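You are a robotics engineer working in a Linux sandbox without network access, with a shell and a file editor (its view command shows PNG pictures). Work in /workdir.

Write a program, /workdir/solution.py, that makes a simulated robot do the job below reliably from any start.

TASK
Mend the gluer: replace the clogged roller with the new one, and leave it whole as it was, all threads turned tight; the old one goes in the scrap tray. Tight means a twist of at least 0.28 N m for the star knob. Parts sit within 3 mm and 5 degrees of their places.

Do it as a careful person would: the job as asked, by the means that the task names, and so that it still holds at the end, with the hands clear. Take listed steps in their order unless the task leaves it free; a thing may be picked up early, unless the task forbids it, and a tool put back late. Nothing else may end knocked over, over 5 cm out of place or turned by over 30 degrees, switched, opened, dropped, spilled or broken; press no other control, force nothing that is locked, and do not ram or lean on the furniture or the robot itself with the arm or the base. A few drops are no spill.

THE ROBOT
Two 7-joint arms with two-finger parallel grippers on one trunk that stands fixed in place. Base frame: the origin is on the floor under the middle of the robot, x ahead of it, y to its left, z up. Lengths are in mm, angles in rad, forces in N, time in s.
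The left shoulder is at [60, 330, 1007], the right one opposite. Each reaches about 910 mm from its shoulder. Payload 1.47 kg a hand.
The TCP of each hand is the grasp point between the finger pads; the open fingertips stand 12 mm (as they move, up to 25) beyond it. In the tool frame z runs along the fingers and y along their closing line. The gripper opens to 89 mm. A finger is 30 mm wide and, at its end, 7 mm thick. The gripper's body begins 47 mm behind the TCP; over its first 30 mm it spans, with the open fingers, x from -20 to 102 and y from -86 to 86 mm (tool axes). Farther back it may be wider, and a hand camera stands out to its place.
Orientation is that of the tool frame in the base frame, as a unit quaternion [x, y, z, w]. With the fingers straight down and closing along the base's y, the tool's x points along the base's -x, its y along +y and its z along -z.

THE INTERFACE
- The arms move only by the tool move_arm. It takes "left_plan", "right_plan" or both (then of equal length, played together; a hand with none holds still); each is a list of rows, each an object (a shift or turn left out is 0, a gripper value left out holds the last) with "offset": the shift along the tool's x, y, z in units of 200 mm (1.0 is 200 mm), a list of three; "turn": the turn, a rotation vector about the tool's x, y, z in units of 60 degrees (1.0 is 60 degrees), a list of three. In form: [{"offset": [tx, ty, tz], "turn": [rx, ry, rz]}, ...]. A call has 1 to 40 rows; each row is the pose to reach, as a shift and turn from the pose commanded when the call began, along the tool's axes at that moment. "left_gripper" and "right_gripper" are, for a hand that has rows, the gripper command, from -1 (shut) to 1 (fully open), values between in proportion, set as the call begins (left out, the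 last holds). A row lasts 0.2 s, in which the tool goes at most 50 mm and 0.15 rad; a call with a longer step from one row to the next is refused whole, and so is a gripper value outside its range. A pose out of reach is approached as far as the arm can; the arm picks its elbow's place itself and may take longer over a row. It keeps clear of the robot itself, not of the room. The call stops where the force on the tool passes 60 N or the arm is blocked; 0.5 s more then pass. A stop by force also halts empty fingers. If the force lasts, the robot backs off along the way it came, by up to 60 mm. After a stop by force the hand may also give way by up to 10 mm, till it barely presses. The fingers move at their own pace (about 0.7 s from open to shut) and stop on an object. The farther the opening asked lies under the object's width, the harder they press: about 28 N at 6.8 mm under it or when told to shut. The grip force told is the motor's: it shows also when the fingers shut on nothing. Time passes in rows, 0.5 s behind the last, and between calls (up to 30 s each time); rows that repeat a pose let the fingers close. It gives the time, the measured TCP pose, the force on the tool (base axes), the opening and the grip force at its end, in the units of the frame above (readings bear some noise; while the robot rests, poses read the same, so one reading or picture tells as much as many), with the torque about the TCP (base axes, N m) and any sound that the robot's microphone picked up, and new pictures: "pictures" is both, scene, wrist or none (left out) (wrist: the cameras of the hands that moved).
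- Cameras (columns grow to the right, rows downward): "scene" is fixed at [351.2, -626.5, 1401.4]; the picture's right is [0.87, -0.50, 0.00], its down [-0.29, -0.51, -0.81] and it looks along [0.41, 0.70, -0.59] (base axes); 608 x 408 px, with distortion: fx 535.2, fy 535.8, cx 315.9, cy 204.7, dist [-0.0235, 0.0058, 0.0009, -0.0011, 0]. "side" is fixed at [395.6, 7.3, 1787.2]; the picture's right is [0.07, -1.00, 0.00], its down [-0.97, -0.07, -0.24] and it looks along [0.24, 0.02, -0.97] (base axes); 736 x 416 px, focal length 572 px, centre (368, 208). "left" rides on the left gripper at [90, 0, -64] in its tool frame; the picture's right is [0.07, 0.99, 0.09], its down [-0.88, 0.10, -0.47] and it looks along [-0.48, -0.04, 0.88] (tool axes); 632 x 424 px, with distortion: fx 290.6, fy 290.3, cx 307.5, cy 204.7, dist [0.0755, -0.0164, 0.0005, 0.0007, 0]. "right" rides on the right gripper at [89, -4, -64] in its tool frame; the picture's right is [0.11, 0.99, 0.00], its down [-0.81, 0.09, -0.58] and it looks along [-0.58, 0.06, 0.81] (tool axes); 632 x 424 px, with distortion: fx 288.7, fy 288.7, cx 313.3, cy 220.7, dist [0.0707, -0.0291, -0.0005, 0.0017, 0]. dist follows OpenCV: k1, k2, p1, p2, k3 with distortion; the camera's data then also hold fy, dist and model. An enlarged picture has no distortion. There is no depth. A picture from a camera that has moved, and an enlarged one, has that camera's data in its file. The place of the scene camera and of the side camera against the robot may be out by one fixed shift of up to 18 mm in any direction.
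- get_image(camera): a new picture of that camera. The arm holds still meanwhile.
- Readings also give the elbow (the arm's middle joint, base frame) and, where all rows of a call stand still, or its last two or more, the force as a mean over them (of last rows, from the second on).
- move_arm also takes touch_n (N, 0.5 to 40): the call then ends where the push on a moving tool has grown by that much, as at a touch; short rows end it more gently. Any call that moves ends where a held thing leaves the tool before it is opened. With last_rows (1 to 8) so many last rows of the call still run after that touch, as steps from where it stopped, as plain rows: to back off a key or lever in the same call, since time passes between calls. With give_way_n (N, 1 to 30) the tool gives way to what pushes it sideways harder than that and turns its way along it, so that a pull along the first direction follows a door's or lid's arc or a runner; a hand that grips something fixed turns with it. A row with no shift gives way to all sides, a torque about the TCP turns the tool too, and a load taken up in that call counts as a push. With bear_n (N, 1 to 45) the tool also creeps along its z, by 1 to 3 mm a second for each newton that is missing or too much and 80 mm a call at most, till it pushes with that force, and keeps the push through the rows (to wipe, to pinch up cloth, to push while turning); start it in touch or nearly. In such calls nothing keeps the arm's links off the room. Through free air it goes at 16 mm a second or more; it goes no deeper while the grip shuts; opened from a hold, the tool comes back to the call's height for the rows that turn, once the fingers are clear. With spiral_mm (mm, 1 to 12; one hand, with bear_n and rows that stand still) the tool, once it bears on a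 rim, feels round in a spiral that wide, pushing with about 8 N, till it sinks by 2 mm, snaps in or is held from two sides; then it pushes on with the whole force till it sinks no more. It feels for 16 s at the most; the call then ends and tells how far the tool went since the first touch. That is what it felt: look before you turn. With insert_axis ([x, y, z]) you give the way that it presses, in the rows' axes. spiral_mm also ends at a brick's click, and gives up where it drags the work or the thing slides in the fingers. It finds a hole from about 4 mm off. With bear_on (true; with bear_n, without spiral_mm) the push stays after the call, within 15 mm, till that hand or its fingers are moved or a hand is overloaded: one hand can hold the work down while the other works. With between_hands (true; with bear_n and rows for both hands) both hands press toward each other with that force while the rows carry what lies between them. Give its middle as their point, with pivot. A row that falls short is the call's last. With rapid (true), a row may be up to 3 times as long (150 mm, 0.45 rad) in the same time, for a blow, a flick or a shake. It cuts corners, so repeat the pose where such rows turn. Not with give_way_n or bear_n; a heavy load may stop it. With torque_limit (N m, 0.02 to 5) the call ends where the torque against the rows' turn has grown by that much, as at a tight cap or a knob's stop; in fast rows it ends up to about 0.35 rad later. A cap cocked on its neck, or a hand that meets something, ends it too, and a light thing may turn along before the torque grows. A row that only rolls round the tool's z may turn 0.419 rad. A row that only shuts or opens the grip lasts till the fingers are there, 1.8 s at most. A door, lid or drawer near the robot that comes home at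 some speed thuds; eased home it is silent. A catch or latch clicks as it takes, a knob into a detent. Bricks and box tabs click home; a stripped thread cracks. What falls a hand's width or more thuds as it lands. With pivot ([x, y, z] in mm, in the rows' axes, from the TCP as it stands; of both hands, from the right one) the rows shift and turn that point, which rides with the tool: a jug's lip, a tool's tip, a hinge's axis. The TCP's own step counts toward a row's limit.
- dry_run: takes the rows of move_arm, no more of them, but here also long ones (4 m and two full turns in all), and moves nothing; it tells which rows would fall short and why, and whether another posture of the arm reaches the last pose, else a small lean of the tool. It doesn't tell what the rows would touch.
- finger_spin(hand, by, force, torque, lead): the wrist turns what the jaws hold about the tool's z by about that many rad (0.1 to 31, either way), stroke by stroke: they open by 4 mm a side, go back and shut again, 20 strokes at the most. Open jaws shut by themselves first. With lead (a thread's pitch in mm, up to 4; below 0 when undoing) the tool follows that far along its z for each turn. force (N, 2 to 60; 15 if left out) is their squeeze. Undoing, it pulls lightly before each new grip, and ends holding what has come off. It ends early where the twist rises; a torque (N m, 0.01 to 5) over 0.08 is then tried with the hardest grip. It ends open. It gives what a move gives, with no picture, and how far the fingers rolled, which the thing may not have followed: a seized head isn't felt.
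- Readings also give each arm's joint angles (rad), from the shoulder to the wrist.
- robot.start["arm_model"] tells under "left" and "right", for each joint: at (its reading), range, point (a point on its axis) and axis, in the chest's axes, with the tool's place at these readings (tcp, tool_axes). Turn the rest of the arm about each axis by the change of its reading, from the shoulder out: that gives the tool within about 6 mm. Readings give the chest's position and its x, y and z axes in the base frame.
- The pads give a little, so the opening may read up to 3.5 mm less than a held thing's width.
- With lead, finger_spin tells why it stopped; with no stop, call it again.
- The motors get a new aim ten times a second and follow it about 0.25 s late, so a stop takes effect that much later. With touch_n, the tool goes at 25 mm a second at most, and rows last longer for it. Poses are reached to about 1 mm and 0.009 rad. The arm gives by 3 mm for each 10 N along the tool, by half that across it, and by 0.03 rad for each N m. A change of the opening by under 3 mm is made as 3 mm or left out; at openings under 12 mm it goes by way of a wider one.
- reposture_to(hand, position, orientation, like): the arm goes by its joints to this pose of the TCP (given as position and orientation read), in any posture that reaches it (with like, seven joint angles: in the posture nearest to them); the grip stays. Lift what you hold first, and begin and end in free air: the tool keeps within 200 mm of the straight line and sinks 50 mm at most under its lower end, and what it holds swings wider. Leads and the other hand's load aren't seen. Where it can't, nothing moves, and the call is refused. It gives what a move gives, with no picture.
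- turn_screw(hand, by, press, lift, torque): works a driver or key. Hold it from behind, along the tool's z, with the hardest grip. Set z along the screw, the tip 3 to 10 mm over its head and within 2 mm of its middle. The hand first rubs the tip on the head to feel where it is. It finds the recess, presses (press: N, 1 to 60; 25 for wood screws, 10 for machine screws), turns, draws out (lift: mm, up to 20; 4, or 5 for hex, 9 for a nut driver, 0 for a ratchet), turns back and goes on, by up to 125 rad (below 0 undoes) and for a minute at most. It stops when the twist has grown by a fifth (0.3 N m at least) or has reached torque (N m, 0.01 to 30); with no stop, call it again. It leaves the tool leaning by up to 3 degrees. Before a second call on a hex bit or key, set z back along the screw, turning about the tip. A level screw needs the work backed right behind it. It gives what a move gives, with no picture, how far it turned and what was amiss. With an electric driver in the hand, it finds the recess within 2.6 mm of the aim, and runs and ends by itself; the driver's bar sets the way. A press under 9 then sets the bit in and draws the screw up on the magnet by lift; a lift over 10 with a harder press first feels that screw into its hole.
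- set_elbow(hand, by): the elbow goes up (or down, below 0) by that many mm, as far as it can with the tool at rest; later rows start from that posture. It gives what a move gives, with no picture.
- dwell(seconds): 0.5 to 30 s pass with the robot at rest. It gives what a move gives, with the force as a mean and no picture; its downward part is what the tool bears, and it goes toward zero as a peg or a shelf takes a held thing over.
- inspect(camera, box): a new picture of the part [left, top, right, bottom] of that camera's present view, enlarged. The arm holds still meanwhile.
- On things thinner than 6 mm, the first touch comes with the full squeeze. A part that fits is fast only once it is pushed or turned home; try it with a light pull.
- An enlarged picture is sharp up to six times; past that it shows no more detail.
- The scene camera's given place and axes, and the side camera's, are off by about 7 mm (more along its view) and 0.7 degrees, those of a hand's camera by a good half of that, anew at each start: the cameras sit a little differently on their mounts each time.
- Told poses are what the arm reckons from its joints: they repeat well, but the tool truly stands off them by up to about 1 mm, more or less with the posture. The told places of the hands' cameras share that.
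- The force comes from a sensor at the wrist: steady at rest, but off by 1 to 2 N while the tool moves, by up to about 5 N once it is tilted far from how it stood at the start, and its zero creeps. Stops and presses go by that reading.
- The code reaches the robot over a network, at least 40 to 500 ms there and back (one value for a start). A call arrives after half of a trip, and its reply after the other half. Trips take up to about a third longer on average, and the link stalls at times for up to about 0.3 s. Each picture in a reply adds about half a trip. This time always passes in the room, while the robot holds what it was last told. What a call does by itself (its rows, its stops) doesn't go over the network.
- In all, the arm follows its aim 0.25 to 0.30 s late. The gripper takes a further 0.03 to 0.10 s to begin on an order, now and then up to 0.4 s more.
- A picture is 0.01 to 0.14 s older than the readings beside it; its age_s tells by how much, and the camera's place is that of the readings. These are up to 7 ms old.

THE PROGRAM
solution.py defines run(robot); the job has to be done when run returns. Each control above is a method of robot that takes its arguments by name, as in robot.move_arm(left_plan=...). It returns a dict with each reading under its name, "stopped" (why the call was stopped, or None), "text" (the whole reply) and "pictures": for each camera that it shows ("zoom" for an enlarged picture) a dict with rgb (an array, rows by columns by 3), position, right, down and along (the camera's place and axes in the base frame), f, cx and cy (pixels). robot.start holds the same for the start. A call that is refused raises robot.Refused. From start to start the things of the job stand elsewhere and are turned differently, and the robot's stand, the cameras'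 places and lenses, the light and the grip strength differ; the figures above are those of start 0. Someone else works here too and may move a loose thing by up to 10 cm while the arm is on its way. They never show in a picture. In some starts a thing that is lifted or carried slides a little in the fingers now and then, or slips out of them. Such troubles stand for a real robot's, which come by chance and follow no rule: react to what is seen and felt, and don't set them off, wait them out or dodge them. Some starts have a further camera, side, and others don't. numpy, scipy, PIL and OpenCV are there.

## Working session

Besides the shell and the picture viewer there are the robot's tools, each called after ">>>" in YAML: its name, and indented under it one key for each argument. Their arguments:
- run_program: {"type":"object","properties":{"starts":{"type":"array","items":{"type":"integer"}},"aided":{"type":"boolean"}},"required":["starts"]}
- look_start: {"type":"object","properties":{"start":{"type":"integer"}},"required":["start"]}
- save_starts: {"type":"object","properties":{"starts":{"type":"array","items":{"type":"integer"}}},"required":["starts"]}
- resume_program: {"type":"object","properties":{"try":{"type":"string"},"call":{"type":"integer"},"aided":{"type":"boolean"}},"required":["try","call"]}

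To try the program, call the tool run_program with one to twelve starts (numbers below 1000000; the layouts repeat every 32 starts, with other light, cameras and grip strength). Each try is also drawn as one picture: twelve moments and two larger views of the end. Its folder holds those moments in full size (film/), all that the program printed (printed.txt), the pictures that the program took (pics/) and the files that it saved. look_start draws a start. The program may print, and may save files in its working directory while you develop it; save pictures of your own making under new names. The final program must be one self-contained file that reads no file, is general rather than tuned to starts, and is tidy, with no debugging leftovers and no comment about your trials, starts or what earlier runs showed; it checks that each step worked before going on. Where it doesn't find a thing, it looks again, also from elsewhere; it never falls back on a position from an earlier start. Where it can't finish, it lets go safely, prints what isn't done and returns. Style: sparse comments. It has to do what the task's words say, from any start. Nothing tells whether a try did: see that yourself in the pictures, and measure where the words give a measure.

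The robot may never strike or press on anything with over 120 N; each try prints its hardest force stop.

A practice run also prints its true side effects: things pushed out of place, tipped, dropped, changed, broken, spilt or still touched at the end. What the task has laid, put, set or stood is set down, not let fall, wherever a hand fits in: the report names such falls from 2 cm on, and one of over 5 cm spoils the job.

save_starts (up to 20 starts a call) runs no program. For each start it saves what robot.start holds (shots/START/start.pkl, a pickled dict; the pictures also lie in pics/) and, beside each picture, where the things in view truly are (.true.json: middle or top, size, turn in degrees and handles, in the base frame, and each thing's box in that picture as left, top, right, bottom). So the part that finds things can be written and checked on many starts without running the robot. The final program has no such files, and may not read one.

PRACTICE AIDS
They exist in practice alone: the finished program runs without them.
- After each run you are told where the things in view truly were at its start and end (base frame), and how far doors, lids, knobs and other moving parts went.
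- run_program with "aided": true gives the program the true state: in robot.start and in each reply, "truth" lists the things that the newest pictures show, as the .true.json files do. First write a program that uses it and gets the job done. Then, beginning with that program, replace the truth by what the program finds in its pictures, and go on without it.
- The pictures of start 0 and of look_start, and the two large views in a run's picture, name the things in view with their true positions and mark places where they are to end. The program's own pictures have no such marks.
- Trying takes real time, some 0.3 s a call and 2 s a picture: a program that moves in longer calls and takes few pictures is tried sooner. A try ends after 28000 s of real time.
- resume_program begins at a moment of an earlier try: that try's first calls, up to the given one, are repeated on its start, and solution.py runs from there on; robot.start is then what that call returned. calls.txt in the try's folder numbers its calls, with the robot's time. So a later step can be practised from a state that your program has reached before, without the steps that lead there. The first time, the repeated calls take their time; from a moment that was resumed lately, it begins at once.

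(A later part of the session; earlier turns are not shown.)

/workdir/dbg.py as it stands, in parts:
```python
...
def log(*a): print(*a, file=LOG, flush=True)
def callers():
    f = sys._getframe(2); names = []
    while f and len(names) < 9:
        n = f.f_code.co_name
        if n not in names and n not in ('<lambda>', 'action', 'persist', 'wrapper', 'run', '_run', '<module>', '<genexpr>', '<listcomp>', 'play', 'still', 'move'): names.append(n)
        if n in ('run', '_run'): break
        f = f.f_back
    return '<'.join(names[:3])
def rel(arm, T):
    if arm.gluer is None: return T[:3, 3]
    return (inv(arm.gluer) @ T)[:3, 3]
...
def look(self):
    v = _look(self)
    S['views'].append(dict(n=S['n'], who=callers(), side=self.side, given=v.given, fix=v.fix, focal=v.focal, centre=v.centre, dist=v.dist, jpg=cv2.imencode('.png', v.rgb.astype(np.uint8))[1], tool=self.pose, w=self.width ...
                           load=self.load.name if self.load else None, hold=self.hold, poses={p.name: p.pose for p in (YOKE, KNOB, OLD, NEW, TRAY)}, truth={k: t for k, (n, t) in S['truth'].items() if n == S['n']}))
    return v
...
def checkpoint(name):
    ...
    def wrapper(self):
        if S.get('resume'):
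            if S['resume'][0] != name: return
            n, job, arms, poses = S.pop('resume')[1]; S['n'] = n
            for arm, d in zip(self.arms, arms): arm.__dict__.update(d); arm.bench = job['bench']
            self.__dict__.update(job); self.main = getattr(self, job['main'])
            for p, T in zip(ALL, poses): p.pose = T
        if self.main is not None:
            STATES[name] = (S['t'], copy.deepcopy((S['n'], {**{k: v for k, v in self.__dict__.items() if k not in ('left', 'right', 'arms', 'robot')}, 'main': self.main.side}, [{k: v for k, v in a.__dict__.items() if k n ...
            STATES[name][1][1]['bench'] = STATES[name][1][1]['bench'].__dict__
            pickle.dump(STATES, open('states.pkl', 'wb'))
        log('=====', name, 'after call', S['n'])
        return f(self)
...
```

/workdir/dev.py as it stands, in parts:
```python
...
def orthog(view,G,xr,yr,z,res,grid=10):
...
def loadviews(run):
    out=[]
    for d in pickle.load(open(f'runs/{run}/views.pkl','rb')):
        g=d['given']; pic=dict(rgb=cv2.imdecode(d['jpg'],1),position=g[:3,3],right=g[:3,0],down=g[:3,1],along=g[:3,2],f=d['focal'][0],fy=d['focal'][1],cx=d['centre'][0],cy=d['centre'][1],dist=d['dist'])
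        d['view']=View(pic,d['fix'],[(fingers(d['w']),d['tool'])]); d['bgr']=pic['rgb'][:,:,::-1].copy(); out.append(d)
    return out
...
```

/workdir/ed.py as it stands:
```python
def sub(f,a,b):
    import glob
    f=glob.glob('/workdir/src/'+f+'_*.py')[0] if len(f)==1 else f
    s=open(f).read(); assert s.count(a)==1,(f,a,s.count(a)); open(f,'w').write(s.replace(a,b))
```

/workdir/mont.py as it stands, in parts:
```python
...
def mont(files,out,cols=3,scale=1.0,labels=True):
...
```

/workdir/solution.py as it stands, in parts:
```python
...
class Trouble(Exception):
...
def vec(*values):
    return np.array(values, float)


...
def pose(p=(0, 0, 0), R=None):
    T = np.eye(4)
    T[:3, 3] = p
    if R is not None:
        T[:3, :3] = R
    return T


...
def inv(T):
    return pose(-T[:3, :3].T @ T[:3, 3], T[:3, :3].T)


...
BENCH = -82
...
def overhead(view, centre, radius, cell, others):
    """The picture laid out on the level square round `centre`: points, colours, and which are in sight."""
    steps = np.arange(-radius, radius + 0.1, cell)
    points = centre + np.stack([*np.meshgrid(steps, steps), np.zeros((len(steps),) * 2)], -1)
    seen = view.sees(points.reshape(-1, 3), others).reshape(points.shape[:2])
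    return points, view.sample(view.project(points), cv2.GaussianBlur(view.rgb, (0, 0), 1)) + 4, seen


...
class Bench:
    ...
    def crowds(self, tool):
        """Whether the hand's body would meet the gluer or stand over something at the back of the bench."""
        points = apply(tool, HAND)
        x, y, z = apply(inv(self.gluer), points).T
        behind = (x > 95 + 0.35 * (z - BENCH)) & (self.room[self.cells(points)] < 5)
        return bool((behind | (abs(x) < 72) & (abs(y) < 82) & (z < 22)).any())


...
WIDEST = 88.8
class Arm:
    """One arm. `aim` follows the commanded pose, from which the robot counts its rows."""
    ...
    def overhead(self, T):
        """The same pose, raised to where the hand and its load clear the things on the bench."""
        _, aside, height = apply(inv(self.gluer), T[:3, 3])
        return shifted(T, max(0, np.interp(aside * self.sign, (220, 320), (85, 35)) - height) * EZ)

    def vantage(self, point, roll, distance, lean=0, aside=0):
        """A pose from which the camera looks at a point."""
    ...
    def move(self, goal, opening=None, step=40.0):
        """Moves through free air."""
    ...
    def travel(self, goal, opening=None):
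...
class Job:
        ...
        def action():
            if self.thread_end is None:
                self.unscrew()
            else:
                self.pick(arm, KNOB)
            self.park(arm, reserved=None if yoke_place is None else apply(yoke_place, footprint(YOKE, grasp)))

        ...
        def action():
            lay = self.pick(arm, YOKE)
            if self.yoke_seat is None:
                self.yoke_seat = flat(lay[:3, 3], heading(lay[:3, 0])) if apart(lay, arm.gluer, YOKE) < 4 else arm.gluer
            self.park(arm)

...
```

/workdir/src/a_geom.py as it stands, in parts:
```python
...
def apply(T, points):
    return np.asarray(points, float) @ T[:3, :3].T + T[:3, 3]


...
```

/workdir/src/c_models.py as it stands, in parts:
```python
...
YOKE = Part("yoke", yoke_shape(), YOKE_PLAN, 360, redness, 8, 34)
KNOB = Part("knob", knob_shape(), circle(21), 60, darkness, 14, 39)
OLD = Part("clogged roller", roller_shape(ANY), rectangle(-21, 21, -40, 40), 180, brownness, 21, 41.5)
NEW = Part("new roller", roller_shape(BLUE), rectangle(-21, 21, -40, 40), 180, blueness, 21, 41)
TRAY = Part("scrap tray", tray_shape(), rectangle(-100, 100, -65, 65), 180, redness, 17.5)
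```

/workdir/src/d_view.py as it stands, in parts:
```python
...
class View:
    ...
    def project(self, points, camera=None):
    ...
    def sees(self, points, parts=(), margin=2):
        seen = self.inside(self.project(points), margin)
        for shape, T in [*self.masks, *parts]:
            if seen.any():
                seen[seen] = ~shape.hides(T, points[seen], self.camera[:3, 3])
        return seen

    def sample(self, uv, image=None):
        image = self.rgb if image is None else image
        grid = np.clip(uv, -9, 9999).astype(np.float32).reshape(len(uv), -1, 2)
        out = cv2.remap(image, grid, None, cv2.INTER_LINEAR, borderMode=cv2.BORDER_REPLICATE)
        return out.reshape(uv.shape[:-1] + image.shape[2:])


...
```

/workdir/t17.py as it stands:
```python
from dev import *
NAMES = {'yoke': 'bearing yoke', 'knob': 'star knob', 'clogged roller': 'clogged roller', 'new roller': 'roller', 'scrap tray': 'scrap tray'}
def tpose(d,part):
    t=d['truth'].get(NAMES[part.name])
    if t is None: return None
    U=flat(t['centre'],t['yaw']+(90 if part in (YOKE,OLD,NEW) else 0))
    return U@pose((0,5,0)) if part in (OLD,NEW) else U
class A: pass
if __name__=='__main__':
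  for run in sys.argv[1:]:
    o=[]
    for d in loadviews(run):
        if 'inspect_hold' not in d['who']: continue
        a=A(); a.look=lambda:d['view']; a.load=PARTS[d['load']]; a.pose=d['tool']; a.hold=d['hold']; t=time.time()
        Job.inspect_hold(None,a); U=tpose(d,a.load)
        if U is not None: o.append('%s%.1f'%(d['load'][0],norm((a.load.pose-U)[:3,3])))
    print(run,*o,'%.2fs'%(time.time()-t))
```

View /workdir/v/a.png

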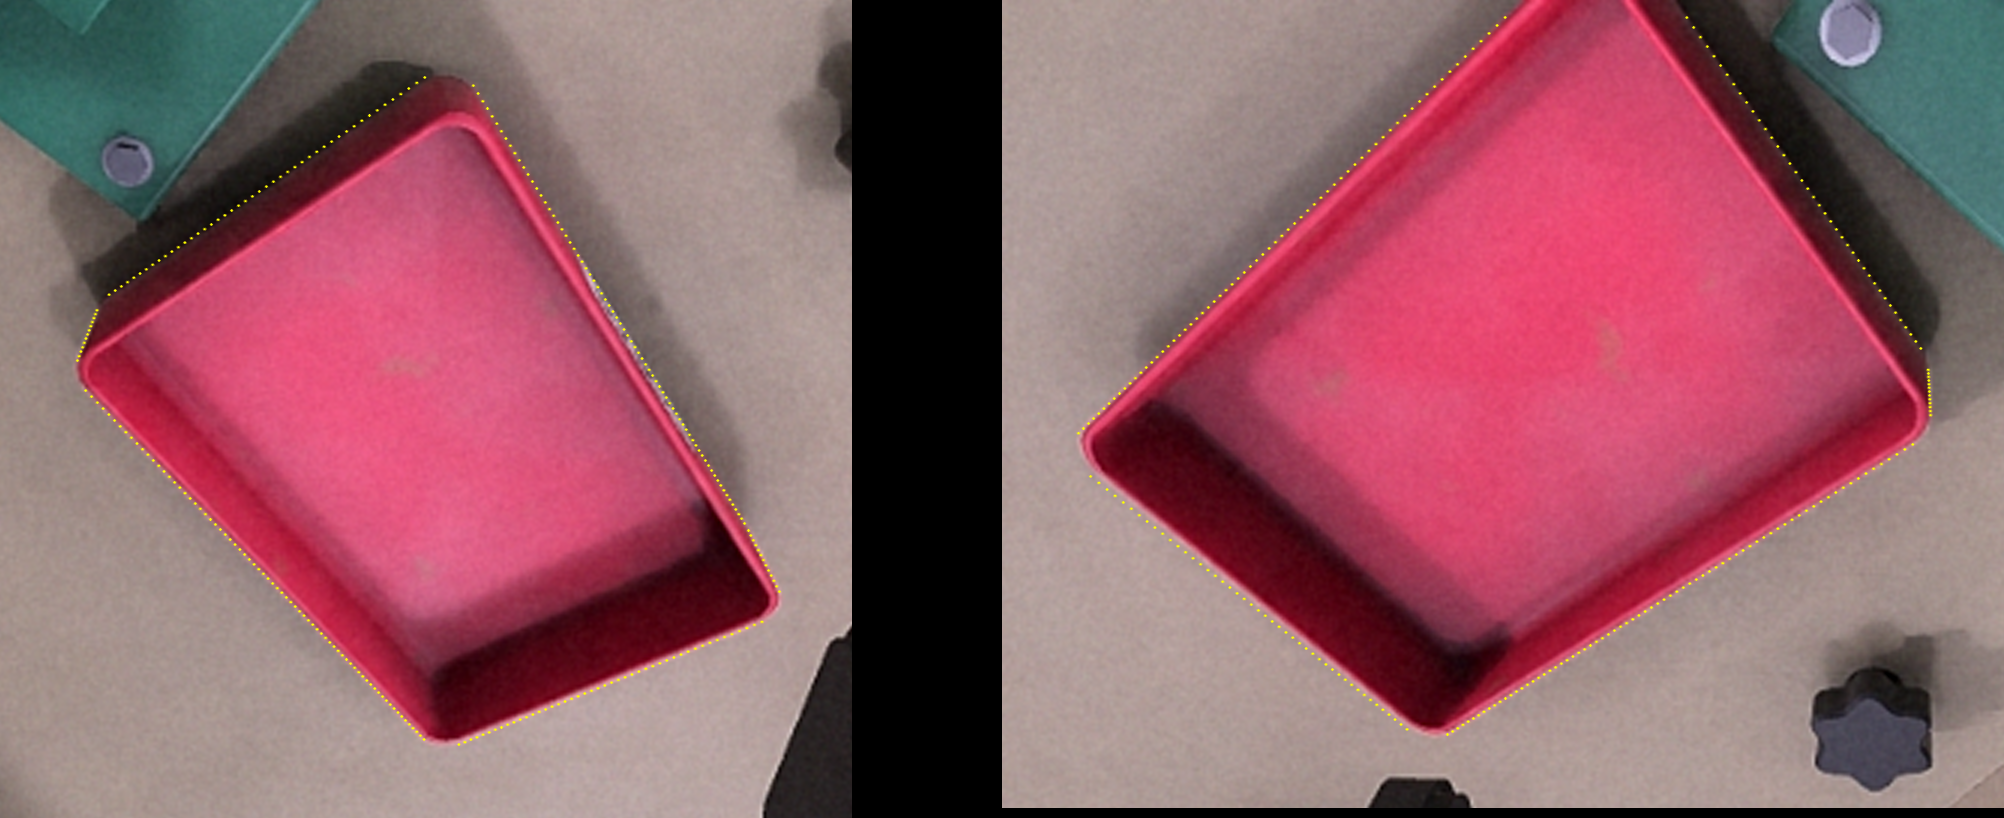

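```bash
cd /workdir && cat > t20.py <<'E'
from t17 import *
import colorsys
def hue(c): return math.degrees(math.atan2(3**.5*(c[1]-c[2]),2*c[0]-c[1]-c[2]))
PT={YOKE:[(42,y,8) for y in (-50,-35,35,50)]+[(x,y,8) for x in (-30,0) for y in (-55,55)],TRAY:[(x,y,-13) for x in (-50,0,50) for y in (-30,0,30)],OLD:[(0,y,0) for y in range(-30,31,6)],NEW:[(0,y,0) for y in range(-30,31,6)],KNOB:[(x,y,13) for x in (-8,0,8) for y in (-8,0,8)]}
for run in sorted(glob.glob('runs/02[12]_*')):
    o=[]; V=loadviews(run[5:])
    for part in (YOKE,TRAY,OLD,NEW,KNOB):
        C=[]
        for d in V:
            U=tpose(d,part)
            if U is None or d['side']!=('right' if part is NEW else 'left'): continue
            P=apply(U,PT[part]); s=d['view'].sees(P)
            if s.sum()>4: C.append(np.median(d['view'].sample(d['view'].project(P[s])),0))
        if C: h=[hue(c) for c in C]; o.append('%s %s h%.0f..%.0f'%(part.name[0],np.median(C,0).astype(int),*np.percentile(h,(10,90))))
    print(run[9:],' | '.join(o))
V=loadviews('021_start4'); print([(d['n'],d['who'][:6]) for d in V][-20:])
E
python3 t20.py
```

```text
start13 y [187  82  51] h10..13 | s [189  67  73] h-8..5 | c [124 100  68] h24..42 | n [ 39  74 127] h-144..-143 | k [47 49 57] h-139..-123
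start17 y [252  80  70] h2..4 | s [248  91 108] h-10..-5 | c [185 127  75] h21..32 | n [ 65 130 246] h-145..-138 | k [58 53 65] h-98..-89
start25 y [227  87  61] h7..9 | s [233 124 110] h7..44 | c [133 120  86] h43..50 | n [ 67  94 165] h-138..-128 | k [57 65 73] h-152..-121
start3 y [175  78  63] h4..8 | s [135  71  85] h-79..-9 | c [119  99  65] h32..47 | n [ 40  91 187] h-141..-139 | k [47 51 57] h-151..-143
start4 y [248  91  96] h-6..-1 | s [248 104 120] h-17..-5 | c [154 110  82] h-2..29 | n [ 47 103 173] h-147..-147 | k [71 65 79] h-109..-96
start9 y [213  77  54] h3..8 | s [230  95 109] h-5..-5 | c [146 123  86] h35..39 | n [ 69 110 197] h-139..-138 | k [59 59 70] h-125..-120
start10 y [182  72  71] h-2..1 | s [209  86  92] h-3..-2 | c [115  88  61] h20..33 | n [ 41  85 149] h-144..-144 | k [46 44 49] h-113..-74
start11 y [148  52  47] h1..3 | s [143  75  79] h-6..-1 | c [107  89  59] h41..54 | n [ 28  63 125] h-143..-141 | k [32 36 39] h-172..-151
start12 y [215  91  89] h-0..2 | s [149  74  63] h1..10 | c [141 105  70] h6..38 | n [ 49  80 155] h-137..-136 | k [72 73 79] h-133..-120
start14 y [194  72  80] h-6..-2 | s [182  85 101] h-12..-3 | c [133 115  87] h21..46 | n [ 40  85 142] h-148..-146 | k [ 91 101 113] h-146..-139
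start15 y [126  50  36] h6..9 | s [151  67  58] h4..13 | c [94 83 56] h39..48 | n [ 43  90 182] h-139..-137 | k [27 30 37] h-143..-131
start16 y [195  79  43] h12..14 | s [199  80  71] h2..8 | c [145 130  96] h40..51 | n [ 53 115 229] h-141..-138 | k [43 49 63] h-137..-135
start4 y [247  92  98] h-6..-1 | s [227  98 114] h-10..-4 | c [159 119  94] h14..30 | n [ 40  93 161] h-147..-145 | k [66 61 75] h-105..-97
start5 y [253  78  72] h-3..2 | s [254  90  92] h-6..1 | c [144 107  69] h16..36 | n [ 46  68 164] h-134..-130 | k [53 48 59] h-94..-81
start6 y [171  70  33] h11..15 | s [212  87 106] h-15..6 | c [122  92  63] h27..41 | n [ 45  74 161] h-135..-134 | k [35 35 42] h-131..-77
start7 y [226  83  74] h-1..3 | s [221  90 113] h-13..-7 | c [122  95  76] h23..38 | n [ 41  72 159] h-136..-134 | k [47 45 51] h-102..-90
start8 y [234  87  60] h6..9 | s [241  84 126] h-18..-14 | c [159 122  90] h19..38 | n [ 51  80 160] h-136..-134 | k [46 44 54] h-112..-102
start9 y [217  79  57] h3..8 | s [213 103 113] h-9..-5 | c [145 126  89] h32..41 | n [ 74 107 187] h-139..-105 | k [58 59 70] h-125..-121
[(12, 'calibr'), (14, 'calibr'), (16, 'calibr'), (19, 'calibr'), (21, 'calibr'), (23, 'calibr'), (25, 'calibr'), (27, 'calibr'), (30, 'look<s'), (33, 'look<s'), (35, 'look<s'), (117, 'look<g'), (133, 'look<i'), (137, 'look<i'), (143, 'look<i'), (151, 'look<i'), (159, 'look<i'), (166, 'look<i'), (173, 'look<i'), (181, 'look<i')]
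```

```bash
cd /workdir && cat > t19.py <<'E'
from t17 import *
ims=[]
for run,ns,part in (('021_start4',(137,143,151),KNOB),('022_start10',(169,171,175),OLD),('022_start12',(203,205,209),YOKE)):
    V={d['n']:d for d in loadviews(run)}
    for n in ns:
        if n not in V: print(run,list(V)); continue
        d=V[n]; U=tpose(d,part)
        if U is None: continue
        print(d['truth'][NAMES[part.name]])
        u=d['view'].project(U[:3,3]); r=60 if part is KNOB else 130
        im=cv2.getRectSubPix(d['bgr'],(2*r,2*r),tuple(u)); ims.append(cv2.resize(im,(400,400),interpolation=cv2.INTER_CUBIC))
mont(ims,'v/a.png',3,1)
E
python3 t19.py
```

```text
{'name': 'star knob', 'centre': [727.0, 338.0, 876.0], 'size': [44.0, 39.0, 28.0], 'yaw': 90.0, 'tilt': 1, 'foot_top_z': [862.0, 891.0]}
{'name': 'star knob', 'centre': [533.0, 334.0, 877.0], 'size': [44.0, 39.0, 28.0], 'yaw': 120.0, 'tilt': 1, 'foot_top_z': [862.0, 891.0]}
{'name': 'star knob', 'centre': [727.0, 338.0, 877.0], 'size': [44.0, 39.0, 28.0], 'yaw': 90.0, 'tilt': 1, 'foot_top_z': [862.0, 891.0]}
{'name': 'clogged roller', 'centre': [609.0, 87.0, 823.0], 'size': [142.0, 42.0, 42.0], 'yaw': -80.0, 'tilt': 79, 'foot_top_z': [794.0, 853.0]}
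{'name': 'clogged roller', 'centre': [609.0, 87.0, 823.0], 'size': [142.0, 42.0, 42.0], 'yaw': -80.0, 'tilt': 79, 'foot_top_z': [794.0, 853.0]}
{'name': 'clogged roller', 'centre': [609.0, 87.0, 823.0], 'size': [142.0, 42.0, 42.0], 'yaw': -80.0, 'tilt': 79, 'foot_top_z': [794.0, 853.0]}
{'name': 'bearing yoke', 'centre': [662.0, 390.0, 766.0], 'size': [124.0, 118.0, 16.0], 'yaw': -84.0, 'tilt': 18, 'foot_top_z': [733.0, 800.0]}
{'name': 'bearing yoke', 'centre': [662.0, 390.0, 766.0], 'size': [124.0, 118.0, 16.0], 'yaw': -84.0, 'tilt': 18, 'foot_top_z': [733.0, 800.0]}
{'name': 'bearing yoke', 'centre': [662.0, 390.0, 766.0], 'size': [124.0, 118.0, 16.0], 'yaw': -84.0, 'tilt': 18, 'foot_top_z': [733.0, 800.0]}
```

View /workdir/v/a.png

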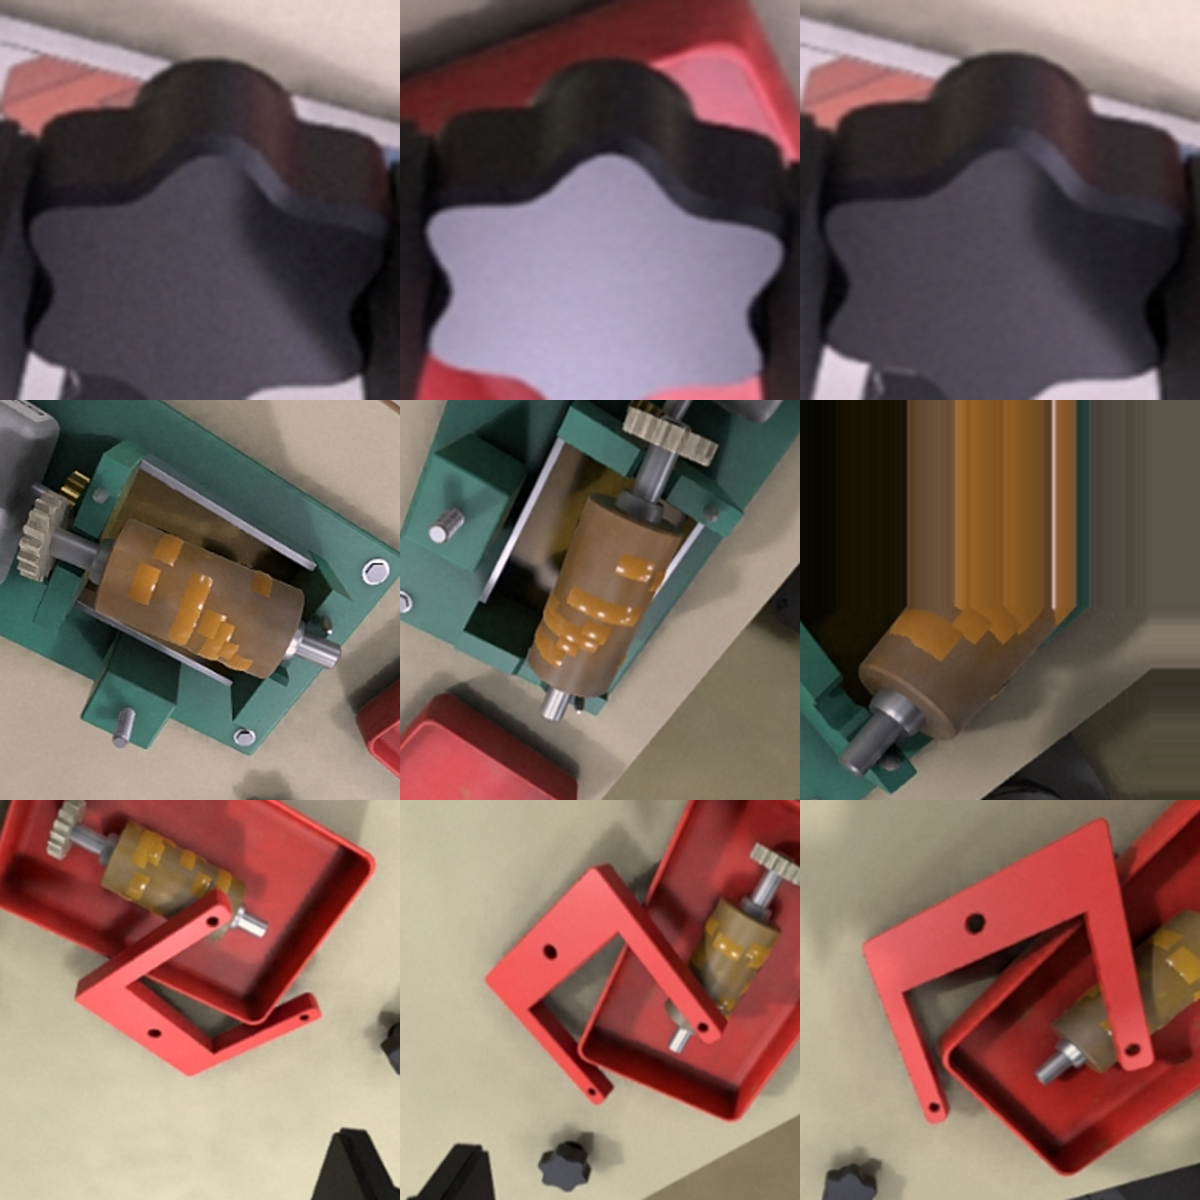

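```bash
cd /workdir && cat > t19.py <<'E'
from t17 import *
V={d['n']:d for d in loadviews('022_start8')}
d=V[142]; v=d['view']; w=d['w']; ims=[]
for s in (-1,1):
    zs=np.arange(25,-70,-.2); xs=np.arange(-30,30,.2)
    Z,X=np.meshgrid(zs,xs,indexing='ij'); P=apply(d['tool'],np.stack([X,0*X+s*w/2,Z],-1))
    im=np.clip(255*(v.sample(v.project(P))[:,:,::-1]/255)**0.6,0,255).astype(np.uint8).copy(); o=im.copy()
    for z in range(-60,30,10): o[int((25-z)*5)]=255; cv2.putText(im,str(z),(0,int((25-z)*5)),0,.4,(0,255,255))
    for x in range(-20,30,10): o[:,(x+30)*5]=255
    ims.append(cv2.addWeighted(im,.8,o,.2,0))
im=cv2.imread('start0/pics/000_scene.png'); print(im.shape); ims.append(im)
mont(ims,'v/a.png',3,1)
E
python3 t19.py; ls runs/022_start8 runs/022_start8/film
```

```text
(408, 608, 3)
runs/022_start8:
calls.txt
film
film.png
log.txt
pics
printed.txt
solution.py
states.pkl
views.pkl

runs/022_start8/film:
00_0s.png
01_20s.png
02_52s.png
03_76s.png
04_101s.png
05_121s.png
06_154s.png
07_184s.png
08_235s.png
09_277s.png
10_342s.png
11_383s.png
```

View /workdir/v/a.png

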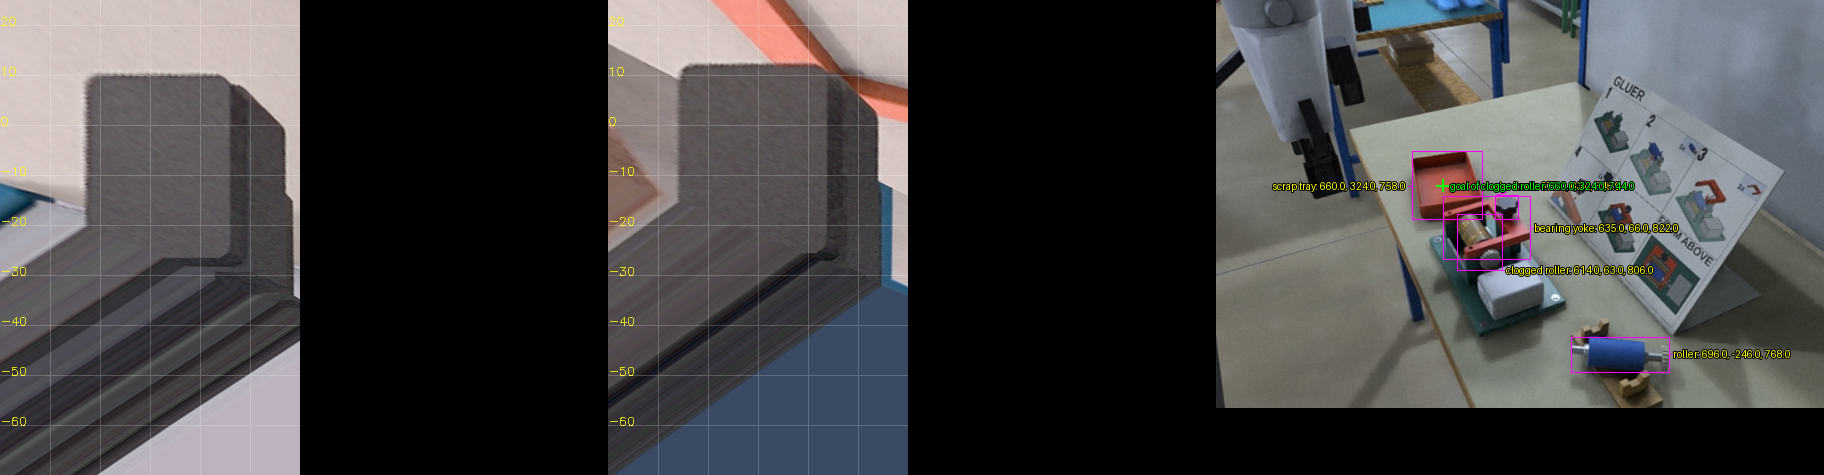

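```bash
cd /workdir && cat > t19.py <<'E'
from t17 import *
ims=[]
for run in sorted(glob.glob('runs/02[12]_*')):
    V=[d for d in loadviews(run[5:]) if 'search' in d['who'] and d['side']=='right' and tpose(d,NEW) is not None]
    for d in V[:1]+V[2:3]:
        U=tpose(d,NEW); im=orthog(d['view'],U,(-100,100),(-100,100),0,.66,20); cv2.putText(im,run[9:]+' %d'%(U[2,3]-d['G'][2,3]+82),(30,295),0,.5,(0,0,255)); ims.append(im)
mont(ims[:15],'v/a.png',5,1)
E
python3 t19.py
```

```text
(no output)
```

View /workdir/v/a.png

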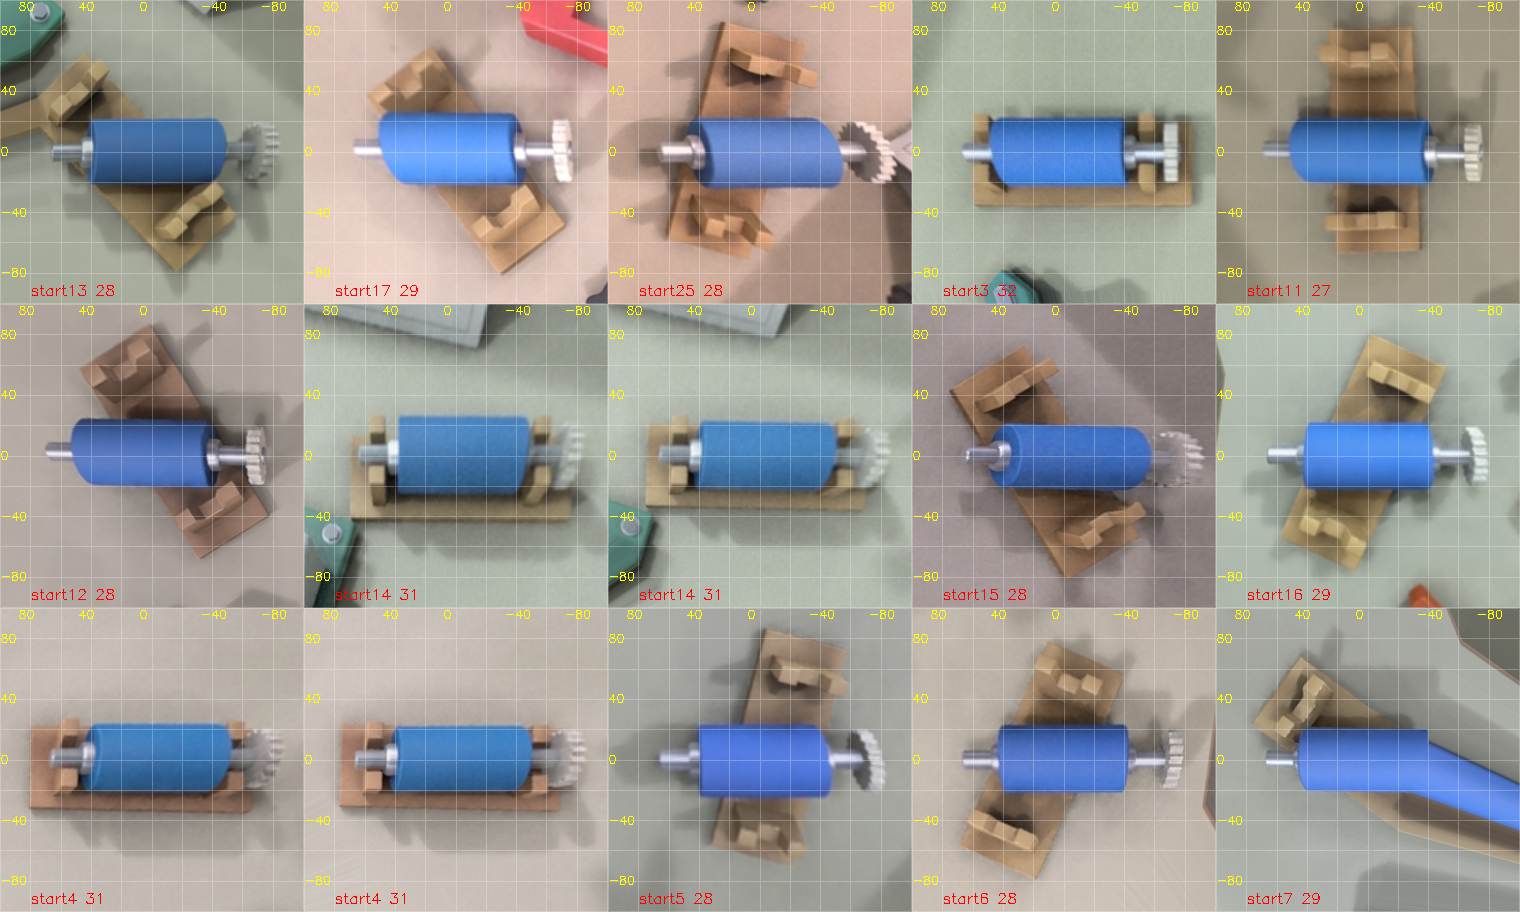

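```bash
cd /workdir && cat build.sh && cat > inj.py <<'E'

# ================= fault injection (development only): lets go of the load at a random row of a carry
import random
INJ = dict(rows=None, chance=1.0, left=99)
_play = Arm.play
def play(self, poses, opening=None, **options):
    if not self.load: INJ['rows'] = None
    elif 'travel' in callers() and 'withdraw' not in callers():
        if INJ['rows'] is None:
            key = (self.load.name, S.get('step'))
            INJ['rows'] = random.choice([0, 1, 2, 3, 4, 5, 6, 7, 8, 10, 12, 14]) if random.random() < INJ['chance'] and key not in INJ and self.load.name in INJ.get('only', NAMES) else 1e9
            INJ[key] = 1
        if INJ['rows'] < len(poses):
            k = INJ['rows']; INJ['rows'] = None; part = self.load
            if k: _play(self, poses[:k], opening, **options)
            self.load = None
            log('      >> INJECT drop', part.name, rel(self, part.pose))
            _play(self, (poses[k:k + 3] + [poses[-1]])[:3], self.width + 8)
            self.load = part
            return _play(self, [self.aim] * 4, 0)
        INJ['rows'] -= len(poses)
    return _play(self, poses, opening, **options)
Arm.play = play
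E
cat > ex9.py <<'E'

def persist(self, arm, part, action):
    try:
        return action()
    except Slipped:
        arm.move(arm.overhead(arm.aim), part.width + 20)
        self.wide(arm, part)
        n, t = S['truth'][NAMES[part.name]]
        log('      >> LANDED', part.name, apply(inv(arm.gluer), t['centre']), t, S['n'] - n)
        if t['centre'][2] > arm.gluer[2, 3] - 100: self.near(arm, part, vec(*t['centre']))
def wide(self, arm, part):
    for roll in sorted((50, 135, 225, 310), reverse=arm.roll(arm.aim) > 180):
        arm.travel(arm.vantage(np.r_[part.pose[:2, 3], arm.gluer[2, 3] + BENCH], roll, 220), WIDEST); arm.look()
def near(self, arm, part, point):
    for roll in sorted((50, 135, 225, 310), reverse=arm.roll(arm.aim) > 180):
        T = arm.overhead(arm.vantage(point, roll, 110))
        if not arm.bench.crowds(T): arm.travel(T, WIDEST); arm.look()
Job.persist, Job.wide, Job.near = persist, wide, near
def stop(self): raise Trouble('end of experiment')
Job.yoke_on = stop
E
python3 - <<'E'
from ed import sub
sub('dbg.py',"        log('=====', name, 'after call', S['n'])","        log('=====', name, 'after call', S['n']); S['step'] = name")
E
cp solution.py sol_022.py; cat src/[a-g]_*.py dbg.py inj.py ex9.py > solution.py; python3 -c "import solution"
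```

```text
#!/bin/bash
# build.sh [final]
cd /workdir
python3 - "$1" <<'P'
import glob,sys
s='\n\n'.join(open(f).read().strip('\n')+'\n' for f in sorted(glob.glob('src/*.py')))
if sys.argv[1]!='final': s+=open('dbg.py').read()
open('solution.py','w').write(s); compile(s,'solution.py','exec'); print(len(s.split('\n')),'lines')
P
```

>>> run_program:
  starts: [0,1,18,19,20,21,22,23,24,26,27,28]
  aided: true

```text
start 0: the program ran to its end; ended at 574 s after 243 calls; force stops 0; side effects: none; picture: runs/023_start0/film.png
truly, at the start (base frame, mm): roller middle [696.0, -246.0, 768.0], turned -38.0 degrees; bearing yoke middle [635.0, 66.0, 822.0], turned -94.0 degrees; star knob middle [677.0, 63.0, 845.0], turned -130.0 degrees; clogged roller middle [614.0, 63.0, 806.0], turned -94.0 degrees; cem scrap top [660.0, 324.0, 744.0], turned -105.0 degrees; scrap tray middle [660.0, 324.0, 758.0], turned -105.0 degrees
truly, at the end (base frame, mm): roller middle [622.0, 83.0, 810.0], turned 104.0 degrees; bearing yoke middle [664.0, 161.0, 771.0], turned -54.0 degrees; star knob middle [724.0, -93.0, 754.0], turned -124.0 degrees; clogged roller middle [616.0, 220.0, 777.0], turned -53.0 degrees; cem scrap top [659.0, 361.0, 744.0], turned -102.0 degrees; scrap tray middle [659.0, 361.0, 758.0], turned -102.0 degrees; roller cradle middle [689.0, -247.0, 758.0], turned -95.0 degrees
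Stopped: end of experiment. Not done: put the yoke back, turn the knob tight, check the gluer.

start 1: the program ran to its end; ended at 607 s after 277 calls; force stops 0; side effects: none; picture: runs/023_start1/film.png
truly, at the start (base frame, mm): roller middle [620.0, -176.0, 772.0], turned -57.0 degrees; bearing yoke middle [632.0, 93.0, 822.0], turned -91.0 degrees; star knob middle [674.0, 93.0, 844.0], turned -91.0 degrees; clogged roller middle [611.0, 88.0, 806.0], turned -91.0 degrees; cem scrap top [698.0, 393.0, 744.0], turned -99.0 degrees; roller cradle middle [621.0, -175.0, 758.0], turned -58.0 degrees
truly, at the end (base frame, mm): roller middle [621.0, -177.0, 772.0], turned -57.0 degrees; bearing yoke middle [609.0, 266.0, 770.0], turned -97.0 degrees; star knob middle [571.0, 273.0, 754.0], turned -90.0 degrees; clogged roller middle [631.0, 110.0, 823.0], turned -121.0 degrees; cem scrap top [698.0, 393.0, 744.0], turned -99.0 degrees; scrap tray middle [698.0, 393.0, 758.0], turned -99.0 degrees; roller cradle middle [621.0, -176.0, 758.0], turned -58.0 degrees
Stopped: the right arm was stopped on its way (stopped in row 1 (right hand): the arm was blocked (hand on something outside); the commanded pose is now the measured one). Not done: fit the new roller, put the yoke back, turn the knob tight, check the gluer.
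While withdrawing: there is no free place for the new roller.

start 18: the program ran to its end; ended at 583 s after 242 calls; force stops 0; side effects: none; picture: runs/023_start18/film.png
truly, at the start (base frame, mm): roller middle [776.0, -325.0, 762.0], turned -126.0 degrees; bearing yoke middle [660.0, -10.0, 815.0], turned -94.0 degrees; star knob middle [702.0, -14.0, 838.0], turned -121.0 degrees; clogged roller middle [639.0, -14.0, 799.0], turned -94.0 degrees; cem scrap top [762.0, 236.0, 737.0], turned -132.0 degrees; roller cradle middle [770.0, -334.0, 751.0], turned -81.0 degrees
truly, at the end (base frame, mm): roller middle [653.0, -224.0, 754.0], turned -130.0 degrees; bearing yoke middle [738.0, 95.0, 748.0], turned -111.0 degrees; star knob middle [870.0, -134.0, 747.0], turned 171.0 degrees; clogged roller middle [717.0, 52.0, 787.0], turned -119.0 degrees; cem scrap top [775.0, 269.0, 737.0], turned -125.0 degrees; roller cradle middle [771.0, -337.0, 751.0], turned -81.0 degrees; scrap tray middle [775.0, 269.0, 751.0], turned -125.0 degrees
Stopped: end of experiment. Not done: put the yoke back, turn the knob tight, check the gluer.

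start 19: the program ran to its end; ended at 558 s after 250 calls; force stops 0; side effects: none; picture: runs/023_start19/film.png
truly, at the start (base frame, mm): roller middle [763.0, -91.0, 772.0], turned -65.0 degrees; bearing yoke middle [652.0, 146.0, 825.0], turned -84.0 degrees; star knob middle [694.0, 151.0, 848.0], turned 21.0 degrees; clogged roller middle [632.0, 139.0, 809.0], turned -84.0 degrees; cem scrap top [683.0, 371.0, 747.0], turned -65.0 degrees
truly, at the end (base frame, mm): roller middle [763.0, -91.0, 772.0], turned -65.0 degrees; bearing yoke middle [652.0, 146.0, 825.0], turned -84.0 degrees; star knob middle [694.0, 151.0, 855.0], turned -22.0 degrees; clogged roller middle [632.0, 139.0, 809.0], turned -84.0 degrees; cem scrap top [683.0, 371.0, 747.0], turned -65.0 degrees; scrap tray middle [683.0, 371.0, 761.0], turned -65.0 degrees
Stopped: the yoke could not be taken. Not done: take the yoke off, scrap the clogged roller, fit the new roller, put the yoke back, turn the knob tight, check the gluer.

start 20: the program ran to its end; ended at 759 s after 313 calls; force stops 0; side effects: none; picture: runs/023_start20/film.png
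truly, at the start (base frame, mm): roller middle [657.0, -139.0, 775.0], turned 26.0 degrees; bearing yoke middle [604.0, 198.0, 829.0], turned -83.0 degrees; star knob middle [645.0, 203.0, 851.0], turned -83.0 degrees; clogged roller middle [583.0, 190.0, 813.0], turned -83.0 degrees; cem scrap top [543.0, 428.0, 751.0], turned -72.0 degrees; scrap tray middle [543.0, 428.0, 765.0], turned -72.0 degrees
truly, at the end (base frame, mm): roller middle [647.0, -116.0, 775.0], turned 25.0 degrees; bearing yoke middle [591.0, 537.0, 755.0], turned -42.0 degrees; star knob middle [691.0, 480.0, 761.0], turned -15.0 degrees; clogged roller middle [583.0, 190.0, 813.0], turned -83.0 degrees; cem scrap top [534.0, 418.0, 751.0], turned -69.0 degrees; scrap tray middle [534.0, 418.0, 765.0], turned -69.0 degrees; leaflet middle [864.0, 276.0, 880.0], turned -94.0 degrees
Stopped: the new roller could not be taken. Not done: fit the new roller, put the yoke back, turn the knob tight, check the gluer.

start 21: the program ran to its end; ended at 521 s after 232 calls; force stops 0; side effects: none; picture: runs/023_start21/film.png
truly, at the start (base frame, mm): roller middle [731.0, -123.0, 776.0], turned 30.0 degrees; bearing yoke middle [625.0, 103.0, 830.0], turned -85.0 degrees; star knob middle [666.0, 107.0, 854.0], turned 73.0 degrees; clogged roller middle [604.0, 96.0, 814.0], turned -85.0 degrees; cem scrap top [625.0, 334.0, 752.0], turned -91.0 degrees
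truly, at the end (base frame, mm): roller middle [755.0, -57.0, 769.0], turned 27.0 degrees; bearing yoke middle [630.0, 274.0, 791.0], turned -29.0 degrees; star knob middle [761.0, 120.0, 762.0], turned 179.0 degrees; clogged roller middle [618.0, 113.0, 818.0], turned -124.0 degrees; cem scrap top [620.0, 335.0, 752.0], turned -90.0 degrees; scrap tray middle [620.0, 335.0, 765.0], turned -90.0 degrees
Stopped: end of experiment. Not done: put the yoke back, turn the knob tight, check the gluer.

start 22: the program ran to its end; ended at 594 s after 277 calls; force stops 0; side effects: none; picture: runs/023_start22/film.png
truly, at the start (base frame, mm): roller middle [588.0, -465.0, 758.0], turned 23.0 degrees; bearing yoke middle [642.0, -83.0, 812.0], turned -95.0 degrees; star knob middle [684.0, -86.0, 834.0], turned -95.0 degrees; clogged roller middle [621.0, -86.0, 796.0], turned -95.0 degrees; cem scrap top [663.0, 174.0, 734.0], turned -76.0 degrees; roller cradle middle [593.0, -446.0, 748.0], turned -83.0 degrees
truly, at the end (base frame, mm): roller middle [588.0, -465.0, 758.0], turned 22.0 degrees; bearing yoke middle [635.0, -470.0, 745.0], turned -102.0 degrees; star knob middle [698.0, -328.0, 744.0], turned -75.0 degrees; clogged roller middle [622.0, -85.0, 796.0], turned -95.0 degrees; cem scrap top [663.0, 174.0, 734.0], turned -76.0 degrees; roller cradle middle [593.0, -446.0, 748.0], turned -84.0 degrees; scrap tray middle [663.0, 174.0, 748.0], turned -76.0 degrees
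Stopped: the new roller could not be taken. Not done: fit the new roller, put the yoke back, turn the knob tight, check the gluer.

start 23: the program ran to its end; ended at 496 s after 217 calls; force stops 0; side effects: none; picture: runs/023_start23/film.png
truly, at the start (base frame, mm): roller middle [581.0, -261.0, 768.0], turned -84.0 degrees; bearing yoke middle [623.0, 41.0, 819.0], turned -87.0 degrees; star knob middle [665.0, 43.0, 841.0], turned -87.0 degrees; clogged roller middle [602.0, 35.0, 803.0], turned -87.0 degrees; cem scrap top [620.0, 268.0, 741.0], turned -63.0 degrees; scrap tray middle [620.0, 268.0, 754.0], turned -63.0 degrees
truly, at the end (base frame, mm): roller middle [581.0, -261.0, 768.0], turned -84.0 degrees; bearing yoke middle [620.0, 41.0, 832.0], turned -87.0 degrees; star knob middle [725.0, -40.0, 751.0], turned -148.0 degrees; clogged roller middle [602.0, 35.0, 803.0], turned -87.0 degrees; cem scrap top [620.0, 269.0, 741.0], turned -63.0 degrees; scrap tray middle [620.0, 269.0, 754.0], turned -63.0 degrees; roller cradle middle [583.0, -261.0, 755.0], turned -84.0 degrees
Stopped: the clogged roller is not in sight. Not done: scrap the clogged roller, fit the new roller, put the yoke back, turn the knob tight, check the gluer.

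start 24: the program ran to its end; ended at 512 s after 233 calls; force stops 0; side effects: none; picture: runs/023_start24/film.png
truly, at the start (base frame, mm): roller middle [629.0, -214.0, 762.0], turned -11.0 degrees; bearing yoke middle [631.0, 165.0, 816.0], turned -87.0 degrees; star knob middle [673.0, 167.0, 839.0], turned 85.0 degrees; clogged roller middle [610.0, 159.0, 800.0], turned -87.0 degrees; cem scrap top [659.0, 431.0, 738.0], turned -58.0 degrees; roller cradle middle [651.0, -197.0, 752.0], turned -81.0 degrees
truly, at the end (base frame, mm): roller middle [629.0, -214.0, 762.0], turned -11.0 degrees; bearing yoke middle [632.0, 165.0, 816.0], turned -87.0 degrees; star knob middle [641.0, 169.0, 824.0], turned -67.0 degrees; clogged roller middle [610.0, 158.0, 800.0], turned -87.0 degrees; cem scrap top [659.0, 431.0, 738.0], turned -58.0 degrees; scrap tray middle [659.0, 431.0, 752.0], turned -58.0 degrees; roller cradle middle [651.0, -197.0, 752.0], turned -81.0 degrees
Stopped: the yoke could not be taken. Not done: take the yoke off, scrap the clogged roller, fit the new roller, put the yoke back, turn the knob tight, check the gluer.

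start 26: the program ran to its end; ended at 584 s after 279 calls; force stops 0; side effects: cem worn on the floor; cem worn was dropped, not set down; picture: runs/023_start26/film.png
truly, at the start (base frame, mm): roller middle [757.0, -237.0, 772.0], turned 118.0 degrees; bearing yoke middle [661.0, -7.0, 826.0], turned -96.0 degrees; star knob middle [702.0, -12.0, 848.0], turned -96.0 degrees; clogged roller middle [639.0, -10.0, 810.0], turned -96.0 degrees; cem scrap top [682.0, 280.0, 748.0], turned -100.0 degrees
truly, at the end (base frame, mm): roller middle [752.0, -240.0, 772.0], turned 118.0 degrees; bearing yoke middle [611.0, -361.0, 752.0], turned -128.0 degrees; star knob middle [841.0, -82.0, 758.0], turned 17.0 degrees; clogged roller middle [-581.0, 528.0, 25.0], turned 93.0 degrees; cem scrap top [682.0, 280.0, 748.0], turned -100.0 degrees; scrap tray middle [682.0, 280.0, 761.0], turned -100.0 degrees; roller cradle middle [740.0, -259.0, 762.0], turned -130.0 degrees
Stopped: the new roller could not be taken. Not done: fit the new roller, put the yoke back, turn the knob tight, check the gluer.

start 27: the program ran to its end; ended at 562 s after 240 calls; force stops 0; side effects: cem knob on the floor; cem worn was dropped, not set down; picture: runs/023_start27/film.png
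truly, at the start (base frame, mm): roller middle [597.0, -79.0, 776.0], turned 13.0 degrees; bearing yoke middle [603.0, 185.0, 830.0], turned -85.0 degrees; star knob middle [645.0, 188.0, 853.0], turned -117.0 degrees; clogged roller middle [582.0, 178.0, 814.0], turned -85.0 degrees; cem scrap top [686.0, 448.0, 752.0], turned -81.0 degrees; roller cradle middle [613.0, -83.0, 766.0], turned -67.0 degrees; scrap tray middle [686.0, 448.0, 766.0], turned -81.0 degrees
truly, at the end (base frame, mm): roller middle [781.0, 31.0, 769.0], turned -99.0 degrees; bearing yoke middle [508.0, 421.0, 756.0], turned -65.0 degrees; star knob middle [-522.0, 976.0, 25.0], turned -159.0 degrees; clogged roller middle [599.0, 318.0, 775.0], turned -73.0 degrees; cem scrap top [706.0, 459.0, 752.0], turned -77.0 degrees; scrap tray middle [706.0, 459.0, 766.0], turned -77.0 degrees
Stopped: end of experiment. Not done: put the yoke back, turn the knob tight, check the gluer.

start 28: the program ran to its end; ended at 525 s after 241 calls; force stops 0; side effects: cem roller on the floor; cem worn was dropped, not set down; picture: runs/023_start28/film.png
truly, at the start (base frame, mm): roller middle [542.0, -363.0, 781.0], turned -86.0 degrees; bearing yoke middle [634.0, -104.0, 831.0], turned -96.0 degrees; star knob middle [676.0, -108.0, 853.0], turned -96.0 degrees; clogged roller middle [613.0, -107.0, 815.0], turned -96.0 degrees; cem scrap top [636.0, 184.0, 753.0], turned -103.0 degrees; roller cradle middle [543.0, -363.0, 767.0], turned -86.0 degrees; scrap tray middle [636.0, 184.0, 766.0], turned -103.0 degrees
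truly, at the end (base frame, mm): roller middle [1361.0, -442.0, 30.0], turned 9.0 degrees; bearing yoke middle [700.0, 57.0, 777.0], turned -100.0 degrees; star knob middle [743.0, -388.0, 763.0], turned 165.0 degrees; clogged roller middle [630.0, 133.0, 782.0], turned -101.0 degrees; cem scrap top [625.0, 191.0, 753.0], turned -108.0 degrees; roller cradle middle [543.0, -362.0, 767.0], turned -86.0 degrees; scrap tray middle [625.0, 191.0, 766.0], turned -108.0 degrees
Stopped: end of experiment. Not done: put the yoke back, turn the knob tight, check the gluer.
```

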